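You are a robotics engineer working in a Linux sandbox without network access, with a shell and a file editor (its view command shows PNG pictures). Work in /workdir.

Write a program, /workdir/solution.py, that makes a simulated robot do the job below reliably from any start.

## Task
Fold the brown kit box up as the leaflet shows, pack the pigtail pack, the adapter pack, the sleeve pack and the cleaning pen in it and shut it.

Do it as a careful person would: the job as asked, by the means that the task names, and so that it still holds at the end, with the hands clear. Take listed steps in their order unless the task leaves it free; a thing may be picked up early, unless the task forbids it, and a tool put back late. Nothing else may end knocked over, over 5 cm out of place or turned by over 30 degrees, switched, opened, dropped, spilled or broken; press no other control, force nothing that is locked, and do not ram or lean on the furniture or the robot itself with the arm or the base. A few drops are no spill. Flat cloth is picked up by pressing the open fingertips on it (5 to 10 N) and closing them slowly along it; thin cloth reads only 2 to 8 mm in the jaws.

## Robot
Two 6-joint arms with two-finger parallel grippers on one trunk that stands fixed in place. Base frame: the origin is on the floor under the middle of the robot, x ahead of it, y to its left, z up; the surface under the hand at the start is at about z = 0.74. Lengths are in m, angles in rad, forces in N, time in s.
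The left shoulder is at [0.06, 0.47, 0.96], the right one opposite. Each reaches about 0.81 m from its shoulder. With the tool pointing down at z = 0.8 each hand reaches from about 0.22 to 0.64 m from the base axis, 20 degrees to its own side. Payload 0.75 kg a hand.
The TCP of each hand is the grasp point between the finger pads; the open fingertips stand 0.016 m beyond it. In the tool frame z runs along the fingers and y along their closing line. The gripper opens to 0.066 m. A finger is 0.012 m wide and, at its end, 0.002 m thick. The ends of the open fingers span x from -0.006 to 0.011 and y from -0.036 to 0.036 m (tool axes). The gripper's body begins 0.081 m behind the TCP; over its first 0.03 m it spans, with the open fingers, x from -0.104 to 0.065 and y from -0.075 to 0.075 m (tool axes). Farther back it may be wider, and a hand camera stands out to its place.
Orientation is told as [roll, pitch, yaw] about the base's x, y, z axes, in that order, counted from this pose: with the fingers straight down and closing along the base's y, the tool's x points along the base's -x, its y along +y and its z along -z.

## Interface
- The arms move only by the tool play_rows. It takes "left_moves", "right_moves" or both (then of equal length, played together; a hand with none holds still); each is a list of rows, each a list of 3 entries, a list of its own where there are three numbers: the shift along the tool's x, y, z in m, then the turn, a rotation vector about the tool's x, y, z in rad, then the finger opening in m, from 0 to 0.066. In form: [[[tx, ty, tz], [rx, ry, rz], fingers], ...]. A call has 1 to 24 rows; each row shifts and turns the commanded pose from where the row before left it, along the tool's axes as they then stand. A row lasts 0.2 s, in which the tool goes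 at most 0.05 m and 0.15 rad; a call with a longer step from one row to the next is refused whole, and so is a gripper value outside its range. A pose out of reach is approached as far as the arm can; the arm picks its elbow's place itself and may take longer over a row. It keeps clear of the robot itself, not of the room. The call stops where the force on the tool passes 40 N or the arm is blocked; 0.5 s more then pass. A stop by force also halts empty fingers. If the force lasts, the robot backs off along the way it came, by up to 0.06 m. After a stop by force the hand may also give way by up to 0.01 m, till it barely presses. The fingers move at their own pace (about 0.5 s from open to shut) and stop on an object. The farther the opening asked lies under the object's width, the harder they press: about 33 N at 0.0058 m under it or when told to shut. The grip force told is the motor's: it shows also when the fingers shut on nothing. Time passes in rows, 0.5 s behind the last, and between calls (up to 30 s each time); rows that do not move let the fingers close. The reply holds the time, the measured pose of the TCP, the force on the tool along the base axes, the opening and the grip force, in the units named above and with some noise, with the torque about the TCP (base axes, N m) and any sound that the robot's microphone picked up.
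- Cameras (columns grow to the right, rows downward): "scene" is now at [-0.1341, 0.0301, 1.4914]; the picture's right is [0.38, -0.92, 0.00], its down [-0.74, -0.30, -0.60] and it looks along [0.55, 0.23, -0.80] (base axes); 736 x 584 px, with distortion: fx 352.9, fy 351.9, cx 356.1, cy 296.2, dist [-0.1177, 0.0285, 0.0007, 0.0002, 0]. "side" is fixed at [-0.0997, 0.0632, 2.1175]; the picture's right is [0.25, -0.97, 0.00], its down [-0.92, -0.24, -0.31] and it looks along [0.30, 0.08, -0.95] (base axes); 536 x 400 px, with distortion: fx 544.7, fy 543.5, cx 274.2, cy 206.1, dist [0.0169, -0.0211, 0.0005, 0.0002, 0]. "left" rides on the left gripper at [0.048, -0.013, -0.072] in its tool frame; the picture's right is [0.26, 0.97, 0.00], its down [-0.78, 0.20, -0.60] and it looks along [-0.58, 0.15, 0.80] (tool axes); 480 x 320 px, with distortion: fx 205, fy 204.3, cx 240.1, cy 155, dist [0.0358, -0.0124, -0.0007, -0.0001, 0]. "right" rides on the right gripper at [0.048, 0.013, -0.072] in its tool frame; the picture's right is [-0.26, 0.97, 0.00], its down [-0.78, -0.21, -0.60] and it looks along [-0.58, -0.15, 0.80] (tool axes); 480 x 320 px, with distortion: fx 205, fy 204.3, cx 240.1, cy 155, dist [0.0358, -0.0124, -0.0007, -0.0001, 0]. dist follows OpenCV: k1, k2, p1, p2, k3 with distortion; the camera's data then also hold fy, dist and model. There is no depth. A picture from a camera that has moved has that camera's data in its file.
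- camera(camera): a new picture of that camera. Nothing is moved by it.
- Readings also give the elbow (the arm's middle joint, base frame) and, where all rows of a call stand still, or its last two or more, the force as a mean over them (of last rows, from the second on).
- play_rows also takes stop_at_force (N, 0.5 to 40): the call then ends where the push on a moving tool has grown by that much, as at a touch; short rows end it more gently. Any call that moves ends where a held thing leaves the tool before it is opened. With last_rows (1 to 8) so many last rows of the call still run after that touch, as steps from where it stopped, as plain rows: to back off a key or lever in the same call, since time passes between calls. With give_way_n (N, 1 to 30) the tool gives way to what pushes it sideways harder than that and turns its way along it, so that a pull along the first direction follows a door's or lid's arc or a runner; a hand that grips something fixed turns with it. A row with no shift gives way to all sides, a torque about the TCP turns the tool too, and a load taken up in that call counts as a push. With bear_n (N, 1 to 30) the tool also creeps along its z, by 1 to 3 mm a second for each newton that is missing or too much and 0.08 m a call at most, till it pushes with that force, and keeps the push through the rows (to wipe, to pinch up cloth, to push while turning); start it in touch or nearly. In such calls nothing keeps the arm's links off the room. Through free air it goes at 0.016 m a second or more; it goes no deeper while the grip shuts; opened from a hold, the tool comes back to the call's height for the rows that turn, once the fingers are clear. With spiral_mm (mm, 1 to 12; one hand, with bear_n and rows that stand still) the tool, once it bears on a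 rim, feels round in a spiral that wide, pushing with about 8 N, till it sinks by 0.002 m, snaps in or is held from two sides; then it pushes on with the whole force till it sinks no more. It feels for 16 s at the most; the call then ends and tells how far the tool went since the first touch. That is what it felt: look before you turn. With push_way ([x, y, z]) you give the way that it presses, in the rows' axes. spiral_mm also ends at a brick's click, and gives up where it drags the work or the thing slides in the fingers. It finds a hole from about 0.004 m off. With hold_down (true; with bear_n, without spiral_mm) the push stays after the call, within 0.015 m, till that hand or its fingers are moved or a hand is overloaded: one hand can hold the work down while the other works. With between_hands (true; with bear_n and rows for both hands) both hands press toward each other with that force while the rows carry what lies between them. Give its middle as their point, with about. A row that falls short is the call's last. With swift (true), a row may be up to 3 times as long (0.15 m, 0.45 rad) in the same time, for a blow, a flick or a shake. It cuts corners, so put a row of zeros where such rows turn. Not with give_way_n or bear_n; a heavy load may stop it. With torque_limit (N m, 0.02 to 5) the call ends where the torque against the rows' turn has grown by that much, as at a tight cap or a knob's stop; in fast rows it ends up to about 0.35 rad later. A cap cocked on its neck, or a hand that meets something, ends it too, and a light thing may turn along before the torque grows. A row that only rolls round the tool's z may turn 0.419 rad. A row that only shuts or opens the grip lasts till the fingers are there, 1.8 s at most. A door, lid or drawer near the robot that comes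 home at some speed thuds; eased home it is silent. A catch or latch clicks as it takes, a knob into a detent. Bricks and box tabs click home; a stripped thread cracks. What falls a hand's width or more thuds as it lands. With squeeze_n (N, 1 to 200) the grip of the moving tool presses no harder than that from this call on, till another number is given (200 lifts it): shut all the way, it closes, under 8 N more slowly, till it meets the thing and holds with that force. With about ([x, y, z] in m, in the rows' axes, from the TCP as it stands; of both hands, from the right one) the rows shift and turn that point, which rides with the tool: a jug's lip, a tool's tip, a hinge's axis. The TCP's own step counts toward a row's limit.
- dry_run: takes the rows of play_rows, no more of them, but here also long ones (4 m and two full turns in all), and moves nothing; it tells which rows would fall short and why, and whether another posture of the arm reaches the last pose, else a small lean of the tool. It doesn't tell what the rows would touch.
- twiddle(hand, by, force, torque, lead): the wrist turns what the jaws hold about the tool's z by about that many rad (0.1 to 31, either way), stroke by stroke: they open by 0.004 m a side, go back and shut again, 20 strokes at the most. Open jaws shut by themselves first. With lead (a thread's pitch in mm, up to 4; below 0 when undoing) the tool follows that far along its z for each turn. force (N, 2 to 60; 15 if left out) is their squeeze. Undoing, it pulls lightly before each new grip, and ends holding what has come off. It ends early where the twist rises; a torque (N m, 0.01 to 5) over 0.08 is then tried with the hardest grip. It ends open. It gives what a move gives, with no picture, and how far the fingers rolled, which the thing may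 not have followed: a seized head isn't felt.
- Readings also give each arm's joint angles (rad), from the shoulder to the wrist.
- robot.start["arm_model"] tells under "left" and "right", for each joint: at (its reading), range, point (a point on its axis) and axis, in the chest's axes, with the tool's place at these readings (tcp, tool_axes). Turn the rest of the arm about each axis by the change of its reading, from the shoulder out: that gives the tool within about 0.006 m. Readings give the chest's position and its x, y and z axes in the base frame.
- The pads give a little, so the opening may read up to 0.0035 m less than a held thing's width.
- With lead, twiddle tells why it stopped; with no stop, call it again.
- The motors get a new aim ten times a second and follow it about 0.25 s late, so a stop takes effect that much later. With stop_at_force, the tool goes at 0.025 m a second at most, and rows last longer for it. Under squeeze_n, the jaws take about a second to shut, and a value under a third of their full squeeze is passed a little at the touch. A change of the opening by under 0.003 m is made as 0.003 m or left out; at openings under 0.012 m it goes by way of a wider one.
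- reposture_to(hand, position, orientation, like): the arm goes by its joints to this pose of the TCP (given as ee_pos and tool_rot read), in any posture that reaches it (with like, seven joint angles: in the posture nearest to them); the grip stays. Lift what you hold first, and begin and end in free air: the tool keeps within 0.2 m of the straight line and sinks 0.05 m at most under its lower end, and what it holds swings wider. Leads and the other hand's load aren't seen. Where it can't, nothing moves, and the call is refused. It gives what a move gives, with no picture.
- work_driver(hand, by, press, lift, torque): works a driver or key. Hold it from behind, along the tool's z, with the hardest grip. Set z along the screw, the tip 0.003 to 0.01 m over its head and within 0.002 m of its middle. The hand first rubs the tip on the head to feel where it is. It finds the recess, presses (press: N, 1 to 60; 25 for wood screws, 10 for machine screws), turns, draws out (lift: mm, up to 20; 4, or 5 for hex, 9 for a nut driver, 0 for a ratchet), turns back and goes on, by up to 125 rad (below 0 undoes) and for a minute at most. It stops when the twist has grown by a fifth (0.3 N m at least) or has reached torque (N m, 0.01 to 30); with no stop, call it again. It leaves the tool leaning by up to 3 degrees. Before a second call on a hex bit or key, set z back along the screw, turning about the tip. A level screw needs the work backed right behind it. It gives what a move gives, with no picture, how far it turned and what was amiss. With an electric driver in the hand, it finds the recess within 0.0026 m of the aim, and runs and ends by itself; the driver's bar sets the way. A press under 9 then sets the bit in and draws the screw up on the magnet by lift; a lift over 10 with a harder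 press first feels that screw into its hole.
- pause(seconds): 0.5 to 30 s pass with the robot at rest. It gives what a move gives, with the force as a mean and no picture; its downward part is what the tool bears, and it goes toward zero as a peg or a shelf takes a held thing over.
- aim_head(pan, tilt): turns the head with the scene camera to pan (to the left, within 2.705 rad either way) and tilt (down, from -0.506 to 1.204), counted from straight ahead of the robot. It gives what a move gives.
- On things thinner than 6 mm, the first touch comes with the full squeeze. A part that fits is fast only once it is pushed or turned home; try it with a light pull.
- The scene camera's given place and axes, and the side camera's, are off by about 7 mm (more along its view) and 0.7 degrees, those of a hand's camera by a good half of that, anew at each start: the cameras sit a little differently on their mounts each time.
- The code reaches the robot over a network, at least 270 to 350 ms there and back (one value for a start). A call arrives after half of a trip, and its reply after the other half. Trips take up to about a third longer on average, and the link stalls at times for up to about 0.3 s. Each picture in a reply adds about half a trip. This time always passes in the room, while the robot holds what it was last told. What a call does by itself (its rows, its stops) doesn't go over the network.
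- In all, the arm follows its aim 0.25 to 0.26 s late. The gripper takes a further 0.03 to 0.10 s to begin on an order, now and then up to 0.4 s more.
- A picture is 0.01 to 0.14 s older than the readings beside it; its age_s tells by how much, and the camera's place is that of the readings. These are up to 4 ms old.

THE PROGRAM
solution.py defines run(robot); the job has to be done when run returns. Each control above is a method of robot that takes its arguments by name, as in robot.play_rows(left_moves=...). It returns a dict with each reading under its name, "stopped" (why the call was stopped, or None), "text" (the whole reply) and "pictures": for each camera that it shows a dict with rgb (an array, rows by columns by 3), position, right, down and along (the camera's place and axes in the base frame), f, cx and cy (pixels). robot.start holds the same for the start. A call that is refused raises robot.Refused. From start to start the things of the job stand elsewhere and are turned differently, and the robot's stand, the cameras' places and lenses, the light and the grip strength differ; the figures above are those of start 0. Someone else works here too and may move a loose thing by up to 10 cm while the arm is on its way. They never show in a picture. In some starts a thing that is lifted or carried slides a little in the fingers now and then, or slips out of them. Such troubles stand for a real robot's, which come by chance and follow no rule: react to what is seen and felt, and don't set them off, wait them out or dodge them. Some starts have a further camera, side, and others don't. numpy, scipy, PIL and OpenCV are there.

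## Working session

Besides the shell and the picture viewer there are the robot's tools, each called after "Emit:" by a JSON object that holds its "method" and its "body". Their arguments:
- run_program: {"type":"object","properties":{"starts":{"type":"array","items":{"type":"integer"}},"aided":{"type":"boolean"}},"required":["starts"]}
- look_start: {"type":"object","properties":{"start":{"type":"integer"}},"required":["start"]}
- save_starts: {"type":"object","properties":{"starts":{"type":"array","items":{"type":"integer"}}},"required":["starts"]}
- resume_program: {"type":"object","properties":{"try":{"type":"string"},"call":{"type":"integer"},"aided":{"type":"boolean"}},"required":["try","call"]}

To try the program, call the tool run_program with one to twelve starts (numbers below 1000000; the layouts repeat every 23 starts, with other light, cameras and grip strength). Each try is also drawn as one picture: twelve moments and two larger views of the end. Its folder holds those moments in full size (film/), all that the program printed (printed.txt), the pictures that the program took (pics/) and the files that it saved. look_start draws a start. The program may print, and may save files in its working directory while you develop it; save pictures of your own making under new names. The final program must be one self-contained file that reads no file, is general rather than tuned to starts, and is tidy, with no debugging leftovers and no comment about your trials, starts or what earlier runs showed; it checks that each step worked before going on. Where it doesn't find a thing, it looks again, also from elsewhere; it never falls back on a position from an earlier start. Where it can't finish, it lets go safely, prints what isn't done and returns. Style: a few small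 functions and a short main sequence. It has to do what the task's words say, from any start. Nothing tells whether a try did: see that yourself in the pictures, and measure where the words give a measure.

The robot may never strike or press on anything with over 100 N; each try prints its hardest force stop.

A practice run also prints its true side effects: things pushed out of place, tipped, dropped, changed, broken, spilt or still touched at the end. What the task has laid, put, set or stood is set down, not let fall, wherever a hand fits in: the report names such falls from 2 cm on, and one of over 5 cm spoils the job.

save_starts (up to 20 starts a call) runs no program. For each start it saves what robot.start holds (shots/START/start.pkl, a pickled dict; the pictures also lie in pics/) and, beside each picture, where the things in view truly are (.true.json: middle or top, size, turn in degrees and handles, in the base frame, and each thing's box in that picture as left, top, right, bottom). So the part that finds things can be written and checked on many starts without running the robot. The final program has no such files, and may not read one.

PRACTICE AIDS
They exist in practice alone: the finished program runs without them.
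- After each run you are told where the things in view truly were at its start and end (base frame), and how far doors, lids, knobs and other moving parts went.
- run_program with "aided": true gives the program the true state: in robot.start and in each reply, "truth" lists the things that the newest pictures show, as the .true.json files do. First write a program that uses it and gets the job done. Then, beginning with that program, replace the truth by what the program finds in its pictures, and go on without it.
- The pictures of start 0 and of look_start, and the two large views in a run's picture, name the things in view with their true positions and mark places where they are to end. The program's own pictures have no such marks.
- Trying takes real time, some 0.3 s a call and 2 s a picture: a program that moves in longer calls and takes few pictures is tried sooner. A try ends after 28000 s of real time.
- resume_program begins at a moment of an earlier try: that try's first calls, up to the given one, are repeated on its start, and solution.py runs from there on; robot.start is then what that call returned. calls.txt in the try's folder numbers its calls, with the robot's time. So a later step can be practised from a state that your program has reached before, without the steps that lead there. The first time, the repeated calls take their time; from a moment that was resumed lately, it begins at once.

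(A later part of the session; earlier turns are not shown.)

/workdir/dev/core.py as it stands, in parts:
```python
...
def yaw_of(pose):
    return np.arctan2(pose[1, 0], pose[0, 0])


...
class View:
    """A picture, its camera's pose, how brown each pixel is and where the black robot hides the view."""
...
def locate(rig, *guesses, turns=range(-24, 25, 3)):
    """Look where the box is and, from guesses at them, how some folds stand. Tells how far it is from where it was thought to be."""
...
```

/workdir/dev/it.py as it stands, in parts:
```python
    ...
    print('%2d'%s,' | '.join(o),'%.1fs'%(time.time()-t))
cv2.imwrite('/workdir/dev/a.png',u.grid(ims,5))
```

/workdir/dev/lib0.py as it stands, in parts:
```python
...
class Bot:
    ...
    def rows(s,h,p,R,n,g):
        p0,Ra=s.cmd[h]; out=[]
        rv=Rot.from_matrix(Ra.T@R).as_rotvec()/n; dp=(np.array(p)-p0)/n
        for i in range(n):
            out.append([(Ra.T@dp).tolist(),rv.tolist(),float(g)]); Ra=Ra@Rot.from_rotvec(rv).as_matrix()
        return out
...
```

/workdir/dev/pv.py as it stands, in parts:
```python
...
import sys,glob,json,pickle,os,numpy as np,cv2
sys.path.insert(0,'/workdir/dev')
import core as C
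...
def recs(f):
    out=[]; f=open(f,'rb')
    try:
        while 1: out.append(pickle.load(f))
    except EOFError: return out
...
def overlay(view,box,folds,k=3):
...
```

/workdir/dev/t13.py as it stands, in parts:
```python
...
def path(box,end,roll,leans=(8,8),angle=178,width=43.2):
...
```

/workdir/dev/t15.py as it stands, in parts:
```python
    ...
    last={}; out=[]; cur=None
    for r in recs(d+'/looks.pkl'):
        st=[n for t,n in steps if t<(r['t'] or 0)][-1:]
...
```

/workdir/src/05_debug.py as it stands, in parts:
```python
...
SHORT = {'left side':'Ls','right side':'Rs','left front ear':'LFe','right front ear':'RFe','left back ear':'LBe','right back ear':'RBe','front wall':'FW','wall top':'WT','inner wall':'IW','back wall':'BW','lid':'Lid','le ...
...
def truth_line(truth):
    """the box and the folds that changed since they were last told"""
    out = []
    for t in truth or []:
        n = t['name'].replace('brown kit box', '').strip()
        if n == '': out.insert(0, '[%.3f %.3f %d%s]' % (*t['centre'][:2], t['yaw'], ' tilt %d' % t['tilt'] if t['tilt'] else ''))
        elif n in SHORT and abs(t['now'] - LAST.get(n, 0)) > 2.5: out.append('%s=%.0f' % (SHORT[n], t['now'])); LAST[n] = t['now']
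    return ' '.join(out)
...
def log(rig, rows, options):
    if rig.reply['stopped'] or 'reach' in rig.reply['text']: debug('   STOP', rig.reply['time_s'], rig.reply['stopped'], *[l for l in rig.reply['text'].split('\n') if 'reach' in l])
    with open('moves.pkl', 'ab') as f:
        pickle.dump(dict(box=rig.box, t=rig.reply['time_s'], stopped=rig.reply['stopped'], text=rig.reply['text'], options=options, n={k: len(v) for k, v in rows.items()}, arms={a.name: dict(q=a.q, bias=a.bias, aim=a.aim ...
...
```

```bash
cd /workdir; cat > dev/t16.py <<'E'
"""errors of locate from the logs, per step"""
import sys,glob,re,numpy as np,collections
S=collections.defaultdict(list)
for f in sorted(sum((glob.glob('/workdir/runs/%s*/log.txt'%p) for p in sys.argv[1:]),[])):
    step=None; rows=[]
    for l in open(f):
        if l.startswith('====='): step=l.split()[1]
        m=re.match(r'located \[ *(\S+) +(\S+?) *\] (\S+) (\{.*\}) \[\((\d+).*?\] \[(\S+) (\S+) (-?\d+)\]',l)
        if m and step!='survey':
            g=m.groups(); rows.append((step,np.array([1e3*(float(g[0])-float(g[5])),1e3*(float(g[1])-float(g[6])),float(g[2])-float(g[7])]),int(g[4])))
    b=np.median([r[1] for r in rows],0); print(f.split('/')[-2],b.round(1),end='; ')
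    for s,e,c in rows: S[s].append(np.r_[e-b,c])
print()
for s,E in S.items():
    E=np.array(E); d=np.hypot(E[:,0],E[:,1]); print('%-10s n=%3d median'%(s,len(E)),np.median(E,0).round(1),'90%%: %.1f mm %.1f deg; over 6 mm: %d, over 12: %d'%(np.percentile(d,90),np.percentile(abs(E[:,2]),90),(d>6).sum(),(d>12).sum()))
E
python3 dev/t16.py 113 114 115 116
```

```text
113_start107 [6.  3.  0.3]; 113_start111 [ 4.  -1.  -0.2]; 113_start112 [-3.  5.  1.]; 113_start93 [1.  0.  0.1]; 113_start97 [ 8.  -4.  -0.4]; 113_start99 [ 7.  -2.   0.4]; 114_start115 [ 4.  -6.  -0.4]; 114_start121 [-4.   2.   0.8]; 114_start131 [ 1.  -2.  -0.1]; 114_start133 [ 7.  -4.  -0.8]; 114_start135 [-2.  3.  1.]; 114_start136 [4. 1. 0.]; 115_start117 [ 1.  -2.  -0.5]; 115_start118 [ 7.  -3.   0.3]; 115_start123 [3.  8.  0.8]; 115_start124 [ 8.  -1.   0.2]; 115_start125 [0.  1.  0.2]; 115_start128 [ 3.   2.5 -0.4]; 116_start126 [ 6.   2.  -0.1]; 116_start127 [1. 1. 0.]; 116_start129 [6.  1.  0.3]; 116_start132 [6.  1.  0.2]; 116_start137 [ 0.  -5.  -0.6]; 116_start138 [ 5.  -6.  -0.7]; 
clear_table n= 20 median [  0.    0.    0.  297.5] 90%: 1.4 mm 0.4 deg; over 6 mm: 0, over 12: 0
place      n= 95 median [  0.   0.   0. 238.] 90%: 1.4 mm 0.5 deg; over 6 mm: 0, over 12: 0
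far_side   n=107 median [  1.   -0.    0.3 228. ] 90%: 6.1 mm 0.9 deg; over 6 mm: 15, over 12: 0
near_side  n=195 median [0.00e+00 0.00e+00 1.00e-01 2.89e+02] 90%: 2.0 mm 0.5 deg; over 6 mm: 0, over 12: 0
fold_ears  n=195 median [  0.   0.  -0. 245.] 90%: 2.0 mm 0.5 deg; over 6 mm: 0, over 12: 0
crease     n=125 median [  0.   0.   0. 247.] 90%: 1.4 mm 0.5 deg; over 6 mm: 0, over 12: 0
lock_front n=138 median [0.000e+00 0.000e+00 2.000e-01 2.425e+02] 90%: 3.2 mm 0.8 deg; over 6 mm: 0, over 12: 0
pack       n=325 median [ -1.    0.   -0.4 255. ] 90%: 4.0 mm 1.0 deg; over 6 mm: 21, over 12: 9
fold_flap  n=175 median [ 0.00e+00  1.00e+00 -2.00e-01  2.06e+02] 90%: 9.8 mm 1.1 deg; over 6 mm: 30, over 12: 7
far_wing   n= 90 median [2.00e+00 1.00e+00 1.00e-01 1.26e+02] 90%: 15.3 mm 2.2 deg; over 6 mm: 21, over 12: 10
near_wing  n=137 median [  2.    1.    0.5 174. ] 90%: 8.6 mm 1.1 deg; over 6 mm: 20, over 12: 4
lift_lid   n= 70 median [ 0.000e+00  0.000e+00 -1.000e-01  2.395e+02] 90%: 6.0 mm 1.6 deg; over 6 mm: 7, over 12: 0
shut       n= 49 median [  2.    3.    0.4 180. ] 90%: 89.0 mm 2.3 deg; over 6 mm: 17, over 12: 10
```

```bash
cd /workdir; cat > dev/bench.py <<'E'
"""collect the head pictures that locate used, with the truth: bench.py PREFIX... -> /tmp/bench.pkl"""
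import sys; sys.path.insert(0,'/workdir/dev')
from pv import *
import re
out=[]
LONG={v:k for k,v in C.SHORT.items()}
for d in sorted(sum((glob.glob('/workdir/runs/%s*'%p) for p in sys.argv[1:]),[])):
    steps=[(float(l.split()[-1]),l.split()[1]) for l in open(d+'/log.txt') if l.startswith('saved') and 'None' not in l]
    L=[r for r in recs(d+'/looks.pkl') if r['arm'] is None and r['truth']]; want={r['key']:r for r in L}; rows=[]; folds={}
    for r in L:
        for t in r['truth']:
            n=t['name'].replace('brown kit box','').strip()
            if n=='': r['true']=np.r_[t['centre'][:2],np.radians(t['yaw'])]; r['tilt']=t['tilt']
            elif n in C.SHORT: folds[n]=t['now']
        r['tf']=dict(folds)
    for p in sorted(glob.glob(d+'/pics/*scene.png'),key=lambda p:int(os.path.basename(p).split('_')[0])):
        im=cv2.imread(p); r=want.pop(int(im.sum()),None)
        st=[n for t,n in steps if r and t<(r['t'] or 0)][-1:]
        if r and st and 'true' in r: rows.append(dict(run=d.split('/')[-1],t=r['t'],step=st[0],pic=p,pose=r['pose'],box=r['box'],folds=r['folds'],true=r['true'],tilt=r['tilt'],tf=r['tf']))
    out+=rows; print(d.split('/')[-1],len(L),len(rows),end='; ')
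pickle.dump(out,open('/workdir/dev/bench.pkl','wb'))
E
python3 dev/bench.py 113_start9 113_start107 114_start12 114_start13 115_start11 115_start124 116
```

```text
113_start107 86 81; 113_start93 104 99; 113_start97 81 76; 113_start99 80 75; 114_start121 92 87; 114_start131 90 85; 114_start133 83 77; 114_start135 83 78; 114_start136 82 76; 115_start117 79 74; 115_start118 92 87; 115_start124 85 80; 116_start126 82 77; 116_start127 80 75; 116_start129 110 104; 116_start132 95 90; 116_start137 104 99; 116_start138 77 72; 
```

```bash
cd /workdir; cat > dev/bl.py <<'E'
import sys; sys.path.insert(0,'/workdir/dev')
from pv import *
import collections,time
cv2.setNumThreads(1)
B=pickle.load(open('/workdir/dev/bench.pkl','rb'))
def view(r):
    pic=json.load(open(r['pic'][:-4]+'.json')); pic['rgb']=cv2.imread(r['pic'])[...,::-1].copy(); return C.View(pic,r['pose'])
class Rig: pass
def loc(r,*g,prior=None):
    rig=Rig(); v=view(r); rig.look=lambda:v; rig.box=r['box'] if prior is None else prior; rig.folds=dict(r['folds']); rig.seen={}
    try: C.locate(rig,*g)
    except C.Failed: pass
    return rig.box,rig.folds
def xyz(b): return np.r_[b[:2,3],C.yaw_of(b)]
def one(k): return xyz(loc(B[k])[0])
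def bias():
    o=collections.defaultdict(list)
    for r in B:
        if r['step'] in('fold_ears','crease','near_side'): o[r['run']].append(xyz(r['box'])-r['true'])
    return {k:np.median(v,0) for k,v in o.items()}
BI=bias()
def err(k,p): return (p-B[k]['true']-BI[B[k]['run']])*[1e3,1e3,57.3]
def evaluate(steps,f=one,every=1):
    import multiprocessing as mp
    K=[k for k,r in enumerate(B) if r['step'] in steps][::every]; t=time.time()
    with mp.get_context('fork').Pool(2) as p: R=p.map(f,K)
    E={k:err(k,p) for k,p in zip(K,R)}
    for s in steps:
        e=np.array([E[k] for k in K if B[k]['step']==s]); d=np.hypot(e[:,0],e[:,1])
        print('%-10s n=%3d'%(s,len(e)),'median',np.median(e,0).round(1),'90%%: %.1f mm %.1f deg; >5: %d >8: %d >12: %d'%(np.percentile(d,90),np.percentile(abs(e[:,2]),90),(d>5).sum(),(d>8).sum(),(d>12).sum()))
    print('%.2f s each'%((time.time()-t)*2/len(K))); return E
def show(ks,f=loc,cols=3):
    ims=[]
    for k in ks:
        b,fo=f(B[k]); im=overlay(view(B[k]),b,fo); im=cv2.resize(im,(620,int(620*im.shape[0]/im.shape[1]))); c=np.zeros((400,620,3),np.uint8); c[:im.shape[0]]=im[:400]
        cv2.putText(c,'%d %s %s %s'%(k,B[k]['run'][-3:],B[k]['step'],err(k,xyz(b)).round()),(5,20),0,.6,(0,255,0),2); ims.append(c)
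    ims+=[ims[0]*0]*(-len(ims)%cols); cv2.imwrite('/workdir/dev/a.png',np.vstack([np.hstack(ims[i:i+cols]) for i in range(0,len(ims),cols)]))
E
cat > /tmp/t.py <<'E'
import sys; sys.path.insert(0,'/workdir/dev')
from bl import *
E=evaluate(['far_side','pack','fold_flap','far_wing','near_wing']); pickle.dump(E,open('/tmp/E0.pkl','wb'))
for s in ['far_side','pack','fold_flap','far_wing','near_wing']:
    print(s,[(k,B[k]['run'][-3:],*map(int,E[k].round())) for k in sorted((k for k in E if B[k]['step']==s),key=lambda k:-np.hypot(*E[k][:2]))[:7]])
E
OMP_NUM_THREADS=1 python3 /tmp/t.py
```

```text
far_side   n= 83 median [1.2 0.  0.3] 90%: 5.8 mm 1.0 deg; >5: 24 >8: 0 >12: 0
pack       n=331 median [-1.1  0.3 -0.5] 90%: 4.2 mm 1.3 deg; >5: 24 >8: 23 >12: 10
fold_flap  n=155 median [ 0.8  1.2 -0.3] 90%: 10.1 mm 1.3 deg; >5: 29 >8: 21 >12: 8
far_wing   n= 81 median [1.6 1.  0.1] 90%: 17.4 mm 2.8 deg; >5: 23 >8: 11 >12: 10
near_wing  n=123 median [2.2 1.4 0.5] 90%: 8.3 mm 1.2 deg; >5: 23 >8: 13 >12: 4
0.41 s each
far_side [(591, '135', 7, 0, 2), (590, '135', 7, 0, 2), (1058, '127', 7, 0, 1), (14, '107', 6, 0, 1), (902, '124', 6, 0, 0), (15, '107', 6, -1, 1), (1432, '138', 6, 1, 1)]
pack [(701, '136', 21, 5, 4), (123, 't93', 17, 4, 3), (1174, '129', 17, 4, 4), (128, 't93', 17, 3, 3), (120, 't93', 15, 5, 4), (135, 't93', 16, 3, 2), (144, 't93', 15, 5, 3)]
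fold_flap [(1196, '129', 16, 13, 2), (1195, '129', 15, 12, 3), (1194, '129', 18, 2, 3), (1110, '127', 17, 1, 4), (1193, '129', 17, 2, 3), (642, '135', 7, 10, 1), (641, '135', 7, 10, 1)]
far_wing [(1197, '129', 22, 8, 5), (1200, '129', 17, 13, 3), (1199, '129', 16, 14, 2), (64, '107', 20, 1, 3), (1201, '129', 19, 8, 3), (65, '107', 20, 1, 3), (1202, '129', 19, 7, 4)]
near_wing [(1221, '129', 18, 11, 6), (1212, '129', 18, 9, 5), (1210, '129', 18, 9, 5), (1217, '129', 12, 10, 4), (1214, '129', 3, 11, 0), (408, '121', 6, 10, 0), (493, '131', 1, 11, 1)]
```

```bash
cd /workdir; cat > /tmp/t.py <<'E'
import sys; sys.path.insert(0,'/workdir/dev')
from bl import *
show([591,701,1174,1196,64,642])
E
python3 /tmp/t.py
```

```text
(no output)
```

View /workdir/dev/a.png

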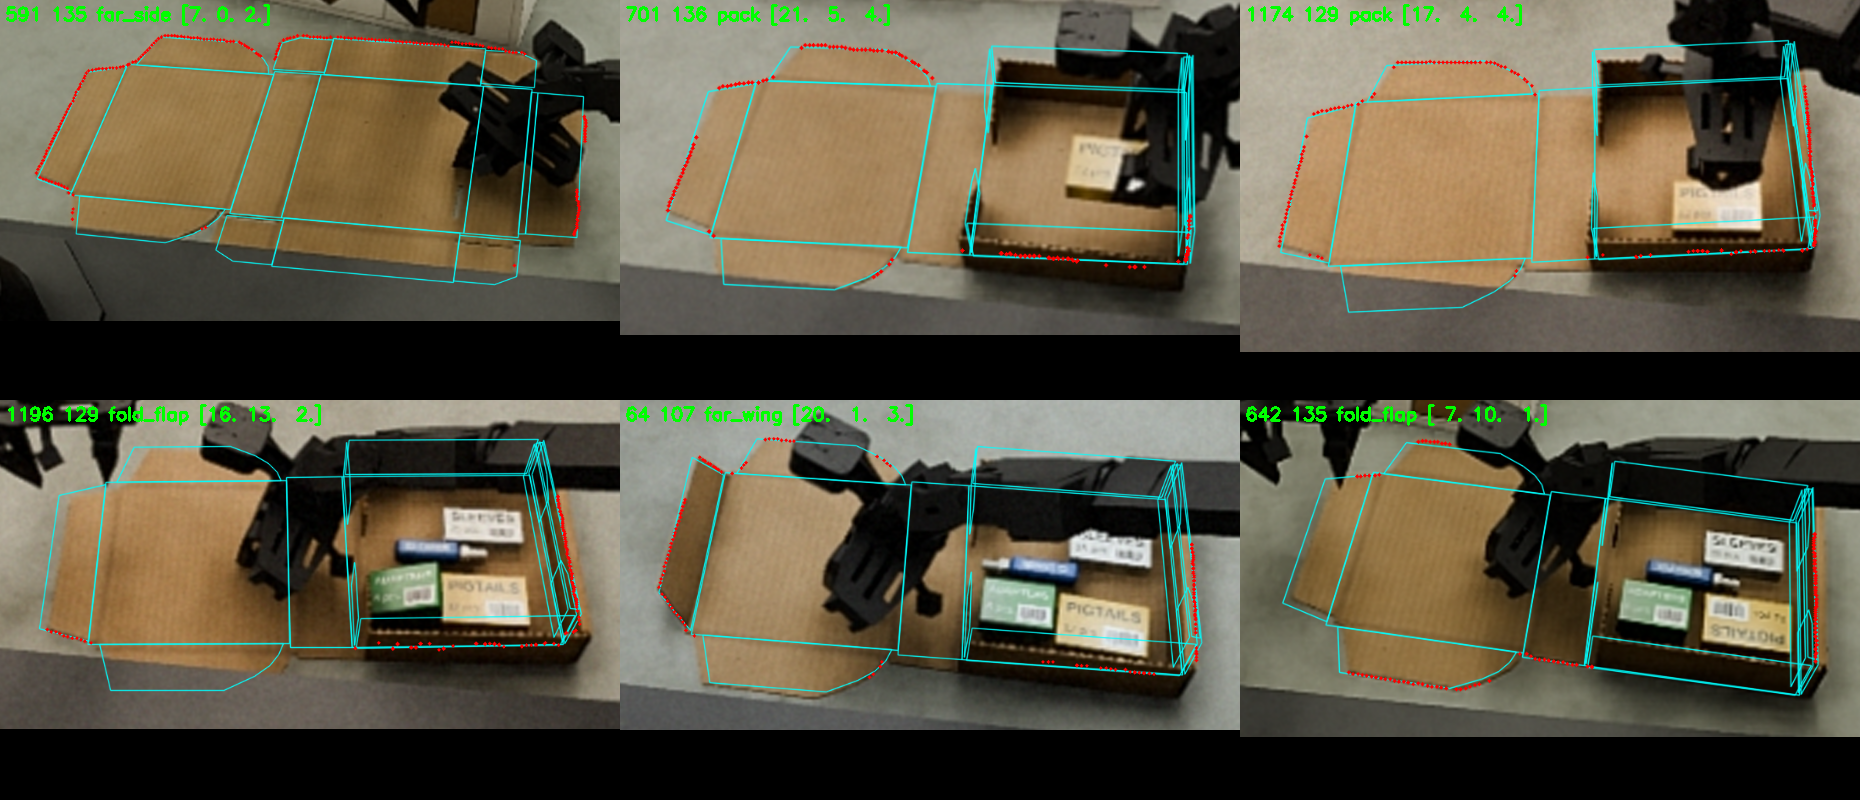

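```bash
cd /workdir; ls; wc -l src/*; cat src/45_box.py
```

```text
dev
mk.py
old
pics
runs
shots
solution.py
src
start0
   56 src/05_debug.py
   97 src/10_geom.py
  260 src/20_arm.py
   53 src/30_view.py
  142 src/40_blank.py
  137 src/45_box.py
   56 src/50_survey.py
  118 src/55_items.py
   66 src/58_room.py
  152 src/59_moves.py
  156 src/60_fold.py
  150 src/65_front.py
  202 src/70_pack.py
  144 src/75_close.py
   40 src/80_main.py
 1829 total


# ---------------------------------------------------------------- the box as it is folded

ENDS = {"near": -1, "far": 1}


def both(half):
    return half + [(-x, y) for x, y in half[::-1]]


def flat_panels():
    """Each panel's parent, a point of its hinge, the bearing in which it lies from there and its corners, in mm."""
    panels = {
        "floor": (None, (0, 0), 0, both([(91.5, -91.5), (91.5, 91.5)])),
        "front wall": ("floor", (0, -91.5), -90, both([(91.5, -144.5), (91.5, -91.5)])),
        "wall top": ("front wall", (0, -144.5), -90, both([(87, -151.4), (88, -144.5)])),
        "inner wall": ("wall top", (0, -151.4), -90, both([(87, -201.5), (87, -151.4)])),
        "back wall": ("floor", (0, 91.6), 90, both([(91.5, 91.5), (91.5, 144.5)])),
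        "lid": ("back wall", (0, 144.5), 90, both([(87.3, 144.5), (87.3, 318.3)])),
        "flap": ("lid", (0, 318.3), 90, both([(84, 318.3), (72, 362.5)]))}
    ear = np.array([(94.5, 88), (143, 88), (143, 127), (133, 147), (94.5, 147)])
    wing = np.array([(87.3, 150), (98, 154), (108, 162), (118, 175), (130.5, 200), (130.5, 295), (87.3, 308)])
    for name, s in ENDS.items():
        corners = np.array([(91.5, -88), (144.7, -88), (144.7, 88), (91.5, 88)])
        panels[name + " side"] = ("floor", (91.5 * s, 0), 90 - 90 * s, corners * (s, 1))
        panels[name + " front ear"] = (name + " side", (118 * s, -88.2), -90, ear * (s, -1))
        panels[name + " back ear"] = (name + " side", (118 * s, 88.2), 90, ear * (s, 1))
        panels[name + " wing"] = ("lid", (87.3 * s, 245), 90 - 90 * s, wing * (s, 1))
    return panels


def slab(corners):
    """A panel's corners on both faces, and pairs of points along its rims, each a small step apart."""
    rim = [(a + s * unit(b - a), a + (s + 1) * unit(b - a)) for a, b in zip(np.array(corners), np.roll(corners, -1, 0))
           for s in np.arange(3, np.linalg.norm(b - a) - 2.5, 4)]
    return [np.vstack([np.insert(np.array(points, float), 2, z, axis=-1) for z in (0, 3)]) / 1000 for points in (corners, rim)]


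PANELS = flat_panels()
SLABS = {name: slab(panel[3]) for name, panel in PANELS.items()}


def panel_poses(box, folds):
    """Where each panel is, given the folds' angles in degrees."""
    poses = {}
    for name, (parent, point, bearing, _) in PANELS.items():
        poses[name] = poses.get(parent, box) @ hinge(heading(bearing - 90), np.r_[point, 1.5] / 1000, np.radians(folds.get(name, 0)))
    return poses


def draw_box(view, box, folds):
    """The pixels that the box covers."""
    mask, poses = np.zeros(view.brown.shape, np.uint8), panel_poses(box, folds)
    for name, (corners, _) in SLABS.items():
        cv2.fillConvexPoly(mask, cv2.convexHull((16 * view.project(place(poses[name], corners))).astype(np.int32)), 1, shift=4)
    return mask.astype(np.float32)


def match_outline(view, box, folds, reach):
    """For each panel, the points of it on the box's outline, where they truly show, and the outline's normals there."""
    mask, poses, offsets, matches = draw_box(view, box, folds), panel_poses(box, folds), np.arange(-reach, reach + 0.1, 0.5), {}
    for name, (corners, rim) in SLABS.items():
        pixels, ahead = view.project(place(poses[name], rim)).transpose(1, 0, 2)
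        across = unit(ahead - pixels)[:, ::-1] * (1, -1)
        hull = view.project(place(poses[name], corners))
        across *= np.sign(((pixels - hull.mean(0)) * across).sum(1, keepdims=True))
        outermost = ((hull - pixels[:, None]) * across[:, None]).sum(2).max(1) < 0.1
        free = outermost & (sample(mask, pixels + 2.5 * across, 1) + sample(mask, pixels + 5 * across, 1) == 0)
        line, side = pixels[:, None] + offsets[:, None] * across[:, None], 1.5 * across[:, None]
        step = sample(view.brown, line - side) - sample(view.brown, line + side)
        step[sample(view.hidden, line - side, 1) + sample(view.hidden, line + side, 1) > 0] = 0
        clear, offset = peak(step, offsets, 0.06)
        matches[name] = np.c_[rim[:, 0], pixels + offset[:, None] * across, across][free & clear]
    return matches


def fit_box(views, box, folds, loose, reaches=(10, 6, 3, 2)):
    """Fit the box's place and the loose folds to its outline; also tells how many points of the outline fit."""
    def unpack(x):
        return box @ frame(turn(Z * x[2]), (x[0], x[1], 0)), {**folds, **{n: folds.get(n, 0) + a for n, a in zip(loose, x[3:])}}

    def residuals(x):
        poses = panel_poses(*unpack(x))
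        return np.concatenate([misses(view, np.linalg.solve(poses[name], view.pose), found)
                               for view, match in zip(views, matches) for name, found in match.items() if len(found)] + [x / spread])

    spread, limit = np.r_[0.02, 0.02, 0.1, [10] * len(loose)], np.r_[1, 1, 1, [16] * len(loose)]
    x = np.zeros(len(spread))
    for reach in reaches:
        matches = [match_outline(view, *unpack(x), reach) for view in views]
        fit = least_squares(residuals, x, bounds=(-limit, limit), x_scale=spread, loss="soft_l1" if reach > 5 else "cauchy", f_scale=max(reach / 6, 0.5))
        x = fit.x
    return *unpack(x), int((np.abs(fit.fun[:-len(x)]) < 1).sum())


def table_grid(cell):
    """Points on the table, x down the rows and y along the columns."""
    x, y = np.meshgrid(np.arange(-0.1, 0.8, cell), np.arange(-0.6, 0.8, cell), indexing="ij")
    return np.stack([x, y, np.full_like(x, TABLE)], -1)


def card_map(view):
    """From 0.5 where a pixel is as brown as card to -0.5 where it is like the table, and 0 where it is hidden."""
    pixels = view.project(table_grid(0.01))
    table = np.median(sample(view.brown, pixels)[sample(view.hidden, pixels, 1) == 0])
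    return (np.clip((view.brown - table) / 0.12, 0, 1) - 0.5) * (1 - view.hidden)


def search_box(view, box, folds, turns):
    """Search the whole table for a brown patch of the shape that the box has near a pose, turned by one of some angles."""
    cell, size, eye = 0.004, 105, view.pose[:3, 3]
    grid = table_grid(cell)
    brown, found = sample(card_map(view), view.project(grid)).astype(np.float32), []
    for angle in np.radians(turns):
        turned, shape = box @ frame(turn(Z * angle)), np.zeros((2 * size + 1,) * 2, np.float32)
        for name, pose in panel_poses(turned, folds).items():
            corners = place(pose, SLABS[name][0]) - eye
            cells = (eye + corners * (TABLE - eye[2]) / corners[:, 2:] - box[:3, 3]) / cell + size
            cv2.fillConvexPoly(shape, cv2.convexHull(cells[:, 1::-1].round().astype(np.int32)), 1)
        score = cv2.filter2D(brown, -1, 2 * shape - cv2.dilate(shape, np.ones((9, 9))), borderType=cv2.BORDER_CONSTANT)
        found.append((score.max(), frame(turned[:3, :3], grid[np.unravel_index(score.argmax(), score.shape)])))
    return max(found, key=lambda guess: guess[0])[1]


def locate(rig, *guesses, turns=range(-24, 25, 3)):
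    """Look where the box is and, from guesses at them, how some folds stand. Tells how far it is from where it was thought to be."""
    view, before, fits = rig.look(), rig.box, []
    for guess in guesses or [{}]:
        folds = {**rig.folds, **guess}
        fits += [fit_box([view], start, folds, list(guess)) for start in (before, search_box(view, before, folds, turns))]
    brown = card_map(view)
    box, folds, count = max(fits, key=lambda fit: fit[2] + (brown * draw_box(view, *fit[:2])).sum() / 2)
    debug("located", box[:2, 3].round(3), np.degrees(yaw_of(box)).round(1), {n: round(folds[n]) for g in guesses for n in g}, [(fit[2], int((brown * draw_box(view, *fit[:2])).sum() / 2)) for fit in fits[::2]], truth_box(rig))
    require(count >= 40, "the box is not in sight")
    rig.box, rig.folds = box, folds
    return np.linalg.norm(box[:3, 3] - before[:3, 3])
```

```bash
cd /workdir; cat dev/bl.py; cat dev/bench.py; cat src/30_view.py
```

```text
import sys; sys.path.insert(0,'/workdir/dev')
from pv import *
import collections,time
cv2.setNumThreads(1)
B=pickle.load(open('/workdir/dev/bench.pkl','rb'))
def view(r):
    pic=json.load(open(r['pic'][:-4]+'.json')); pic['rgb']=cv2.imread(r['pic'])[...,::-1].copy(); return C.View(pic,r['pose'])
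class Rig: pass
def loc(r,*g,prior=None):
    rig=Rig(); v=view(r); rig.look=lambda:v; rig.box=r['box'] if prior is None else prior; rig.folds=dict(r['folds']); rig.seen={}
    try: C.locate(rig,*g)
    except C.Failed: pass
    return rig.box,rig.folds
def xyz(b): return np.r_[b[:2,3],C.yaw_of(b)]
def one(k): return xyz(loc(B[k])[0])
def bias():
    o=collections.defaultdict(list)
    for r in B:
        if r['step'] in('fold_ears','crease','near_side'): o[r['run']].append(xyz(r['box'])-r['true'])
    return {k:np.median(v,0) for k,v in o.items()}
BI=bias()
def err(k,p): return (p-B[k]['true']-BI[B[k]['run']])*[1e3,1e3,57.3]
def evaluate(steps,f=one,every=1):
    import multiprocessing as mp
    K=[k for k,r in enumerate(B) if r['step'] in steps][::every]; t=time.time()
    with mp.get_context('fork').Pool(2) as p: R=p.map(f,K)
    E={k:err(k,p) for k,p in zip(K,R)}
    for s in steps:
        e=np.array([E[k] for k in K if B[k]['step']==s]); d=np.hypot(e[:,0],e[:,1])
        print('%-10s n=%3d'%(s,len(e)),'median',np.median(e,0).round(1),'90%%: %.1f mm %.1f deg; >5: %d >8: %d >12: %d'%(np.percentile(d,90),np.percentile(abs(e[:,2]),90),(d>5).sum(),(d>8).sum(),(d>12).sum()))
    print('%.2f s each'%((time.time()-t)*2/len(K))); return E
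def show(ks,f=loc,cols=3):
    ims=[]
    for k in ks:
        b,fo=f(B[k]); im=overlay(view(B[k]),b,fo); im=cv2.resize(im,(620,int(620*im.shape[0]/im.shape[1]))); c=np.zeros((400,620,3),np.uint8); c[:im.shape[0]]=im[:400]
        cv2.putText(c,'%d %s %s %s'%(k,B[k]['run'][-3:],B[k]['step'],err(k,xyz(b)).round()),(5,20),0,.6,(0,255,0),2); ims.append(c)
    ims+=[ims[0]*0]*(-len(ims)%cols); cv2.imwrite('/workdir/dev/a.png',np.vstack([np.hstack(ims[i:i+cols]) for i in range(0,len(ims),cols)]))
"""collect the head pictures that locate used, with the truth: bench.py PREFIX... -> /tmp/bench.pkl"""
import sys; sys.path.insert(0,'/workdir/dev')
from pv import *
import re
out=[]
LONG={v:k for k,v in C.SHORT.items()}
for d in sorted(sum((glob.glob('/workdir/runs/%s*'%p) for p in sys.argv[1:]),[])):
    steps=[(float(l.split()[-1]),l.split()[1]) for l in open(d+'/log.txt') if l.startswith('saved') and 'None' not in l]
    L=[r for r in recs(d+'/looks.pkl') if r['arm'] is None and r['truth']]; want={r['key']:r for r in L}; rows=[]; folds={}
    for r in L:
        for t in r['truth']:
            n=t['name'].replace('brown kit box','').strip()
            if n=='': r['true']=np.r_[t['centre'][:2],np.radians(t['yaw'])]; r['tilt']=t['tilt']
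            elif n in C.SHORT: folds[n]=t['now']
        r['tf']=dict(folds)
    for p in sorted(glob.glob(d+'/pics/*scene.png'),key=lambda p:int(os.path.basename(p).split('_')[0])):
        im=cv2.imread(p); r=want.pop(int(im.sum()),None)
        st=[n for t,n in steps if r and t<(r['t'] or 0)][-1:]
        if r and st and 'true' in r: rows.append(dict(run=d.split('/')[-1],t=r['t'],step=st[0],pic=p,pose=r['pose'],box=r['box'],folds=r['folds'],true=r['true'],tilt=r['tilt'],tf=r['tf']))
    out+=rows; print(d.split('/')[-1],len(L),len(rows),end='; ')
pickle.dump(out,open('/workdir/dev/bench.pkl','wb'))


# ---------------------------------------------------------------- pictures

def camera_pose(picture):
    axes = np.transpose([picture["right"], picture["down"], picture["along"]])
    return frame(turn(turn_of(axes)), picture["position"])


def sample(image, pixels, outside=0.0):
    return map_coordinates(image, [pixels[..., 1], pixels[..., 0]], order=1, cval=outside)


class View:
    """A picture, its camera's pose, how brown each pixel is and where the black robot hides the view."""

    def __init__(self, picture, pose, arm=None):
        self.rgb, self.pose, self.arm = picture["rgb"], pose, arm
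        self.q = arm.q if arm else None
        self.focus = np.array([picture["f"], picture["fy"]])
        self.centre = np.array([picture["cx"], picture["cy"]])
        self.dist = np.array(picture["dist"], float)
        self.colour = cv2.GaussianBlur(self.rgb.astype(np.float32), (0, 0), 0.7)
        red, _, blue = self.colour.transpose(2, 0, 1)
        self.brown = (red - blue) / (red + blue + 12)
        self.red = np.ascontiguousarray(red)
        light = self.colour.max(2)
        dark = ((light < np.where(self.near_platform(), 0.72, 0.4) * np.percentile(light, 85)) & (self.brown < 0.2) | (light < 22)).astype(np.uint8)
        dark = cv2.morphologyEx(dark, cv2.MORPH_OPEN, np.ones((5, 5), np.uint8))
        self.hidden = cv2.dilate(dark, np.ones((5, 5), np.uint8)).astype(np.float32)

    def near_platform(self):
        """The pixels of a head picture in which the robot's grey platform may hide the table."""
        rows, columns = np.indices(self.brown.shape)
        edge = self.project(np.array([(0.25, y, TABLE) for y in np.linspace(0.8, -0.7, 30)]))
        return self.arm is None and rows > np.interp(columns, *edge.T)

    def project(self, points, pose=None):
        pose = self.pose if pose is None else pose
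        local = (points - pose[:3, 3]) @ pose[:3, :3]
        flat = local[..., :2] / np.maximum(local[..., 2:], 1e-3)
        r2 = np.minimum((flat ** 2).sum(-1, keepdims=True), 3)
        tangential = 2 * flat * (flat @ self.dist[[3, 2]])[..., None] + r2 * self.dist[[3, 2]]
        return (flat * (1 + self.dist[0] * r2 + self.dist[1] * r2 ** 2) + tangential) * self.focus + self.centre


def peak(response, offsets, least):
    """For each row of responses: whether it has a clear peak, and at which offset."""
    k = np.clip(response.argmax(1), 1, len(offsets) - 2)
    before, top, after = (response[np.arange(len(k)), k + i] for i in (-1, 0, 1))
    finer = np.clip((before - after) / np.minimum(2 * (before - 2 * top + after), -1e-6), -1, 1)
    clear = (top > least) & (np.minimum(before, after) > 0) & (top >= np.maximum(before, after))
    return clear, offsets[k] + finer * (offsets[1] - offsets[0])
```

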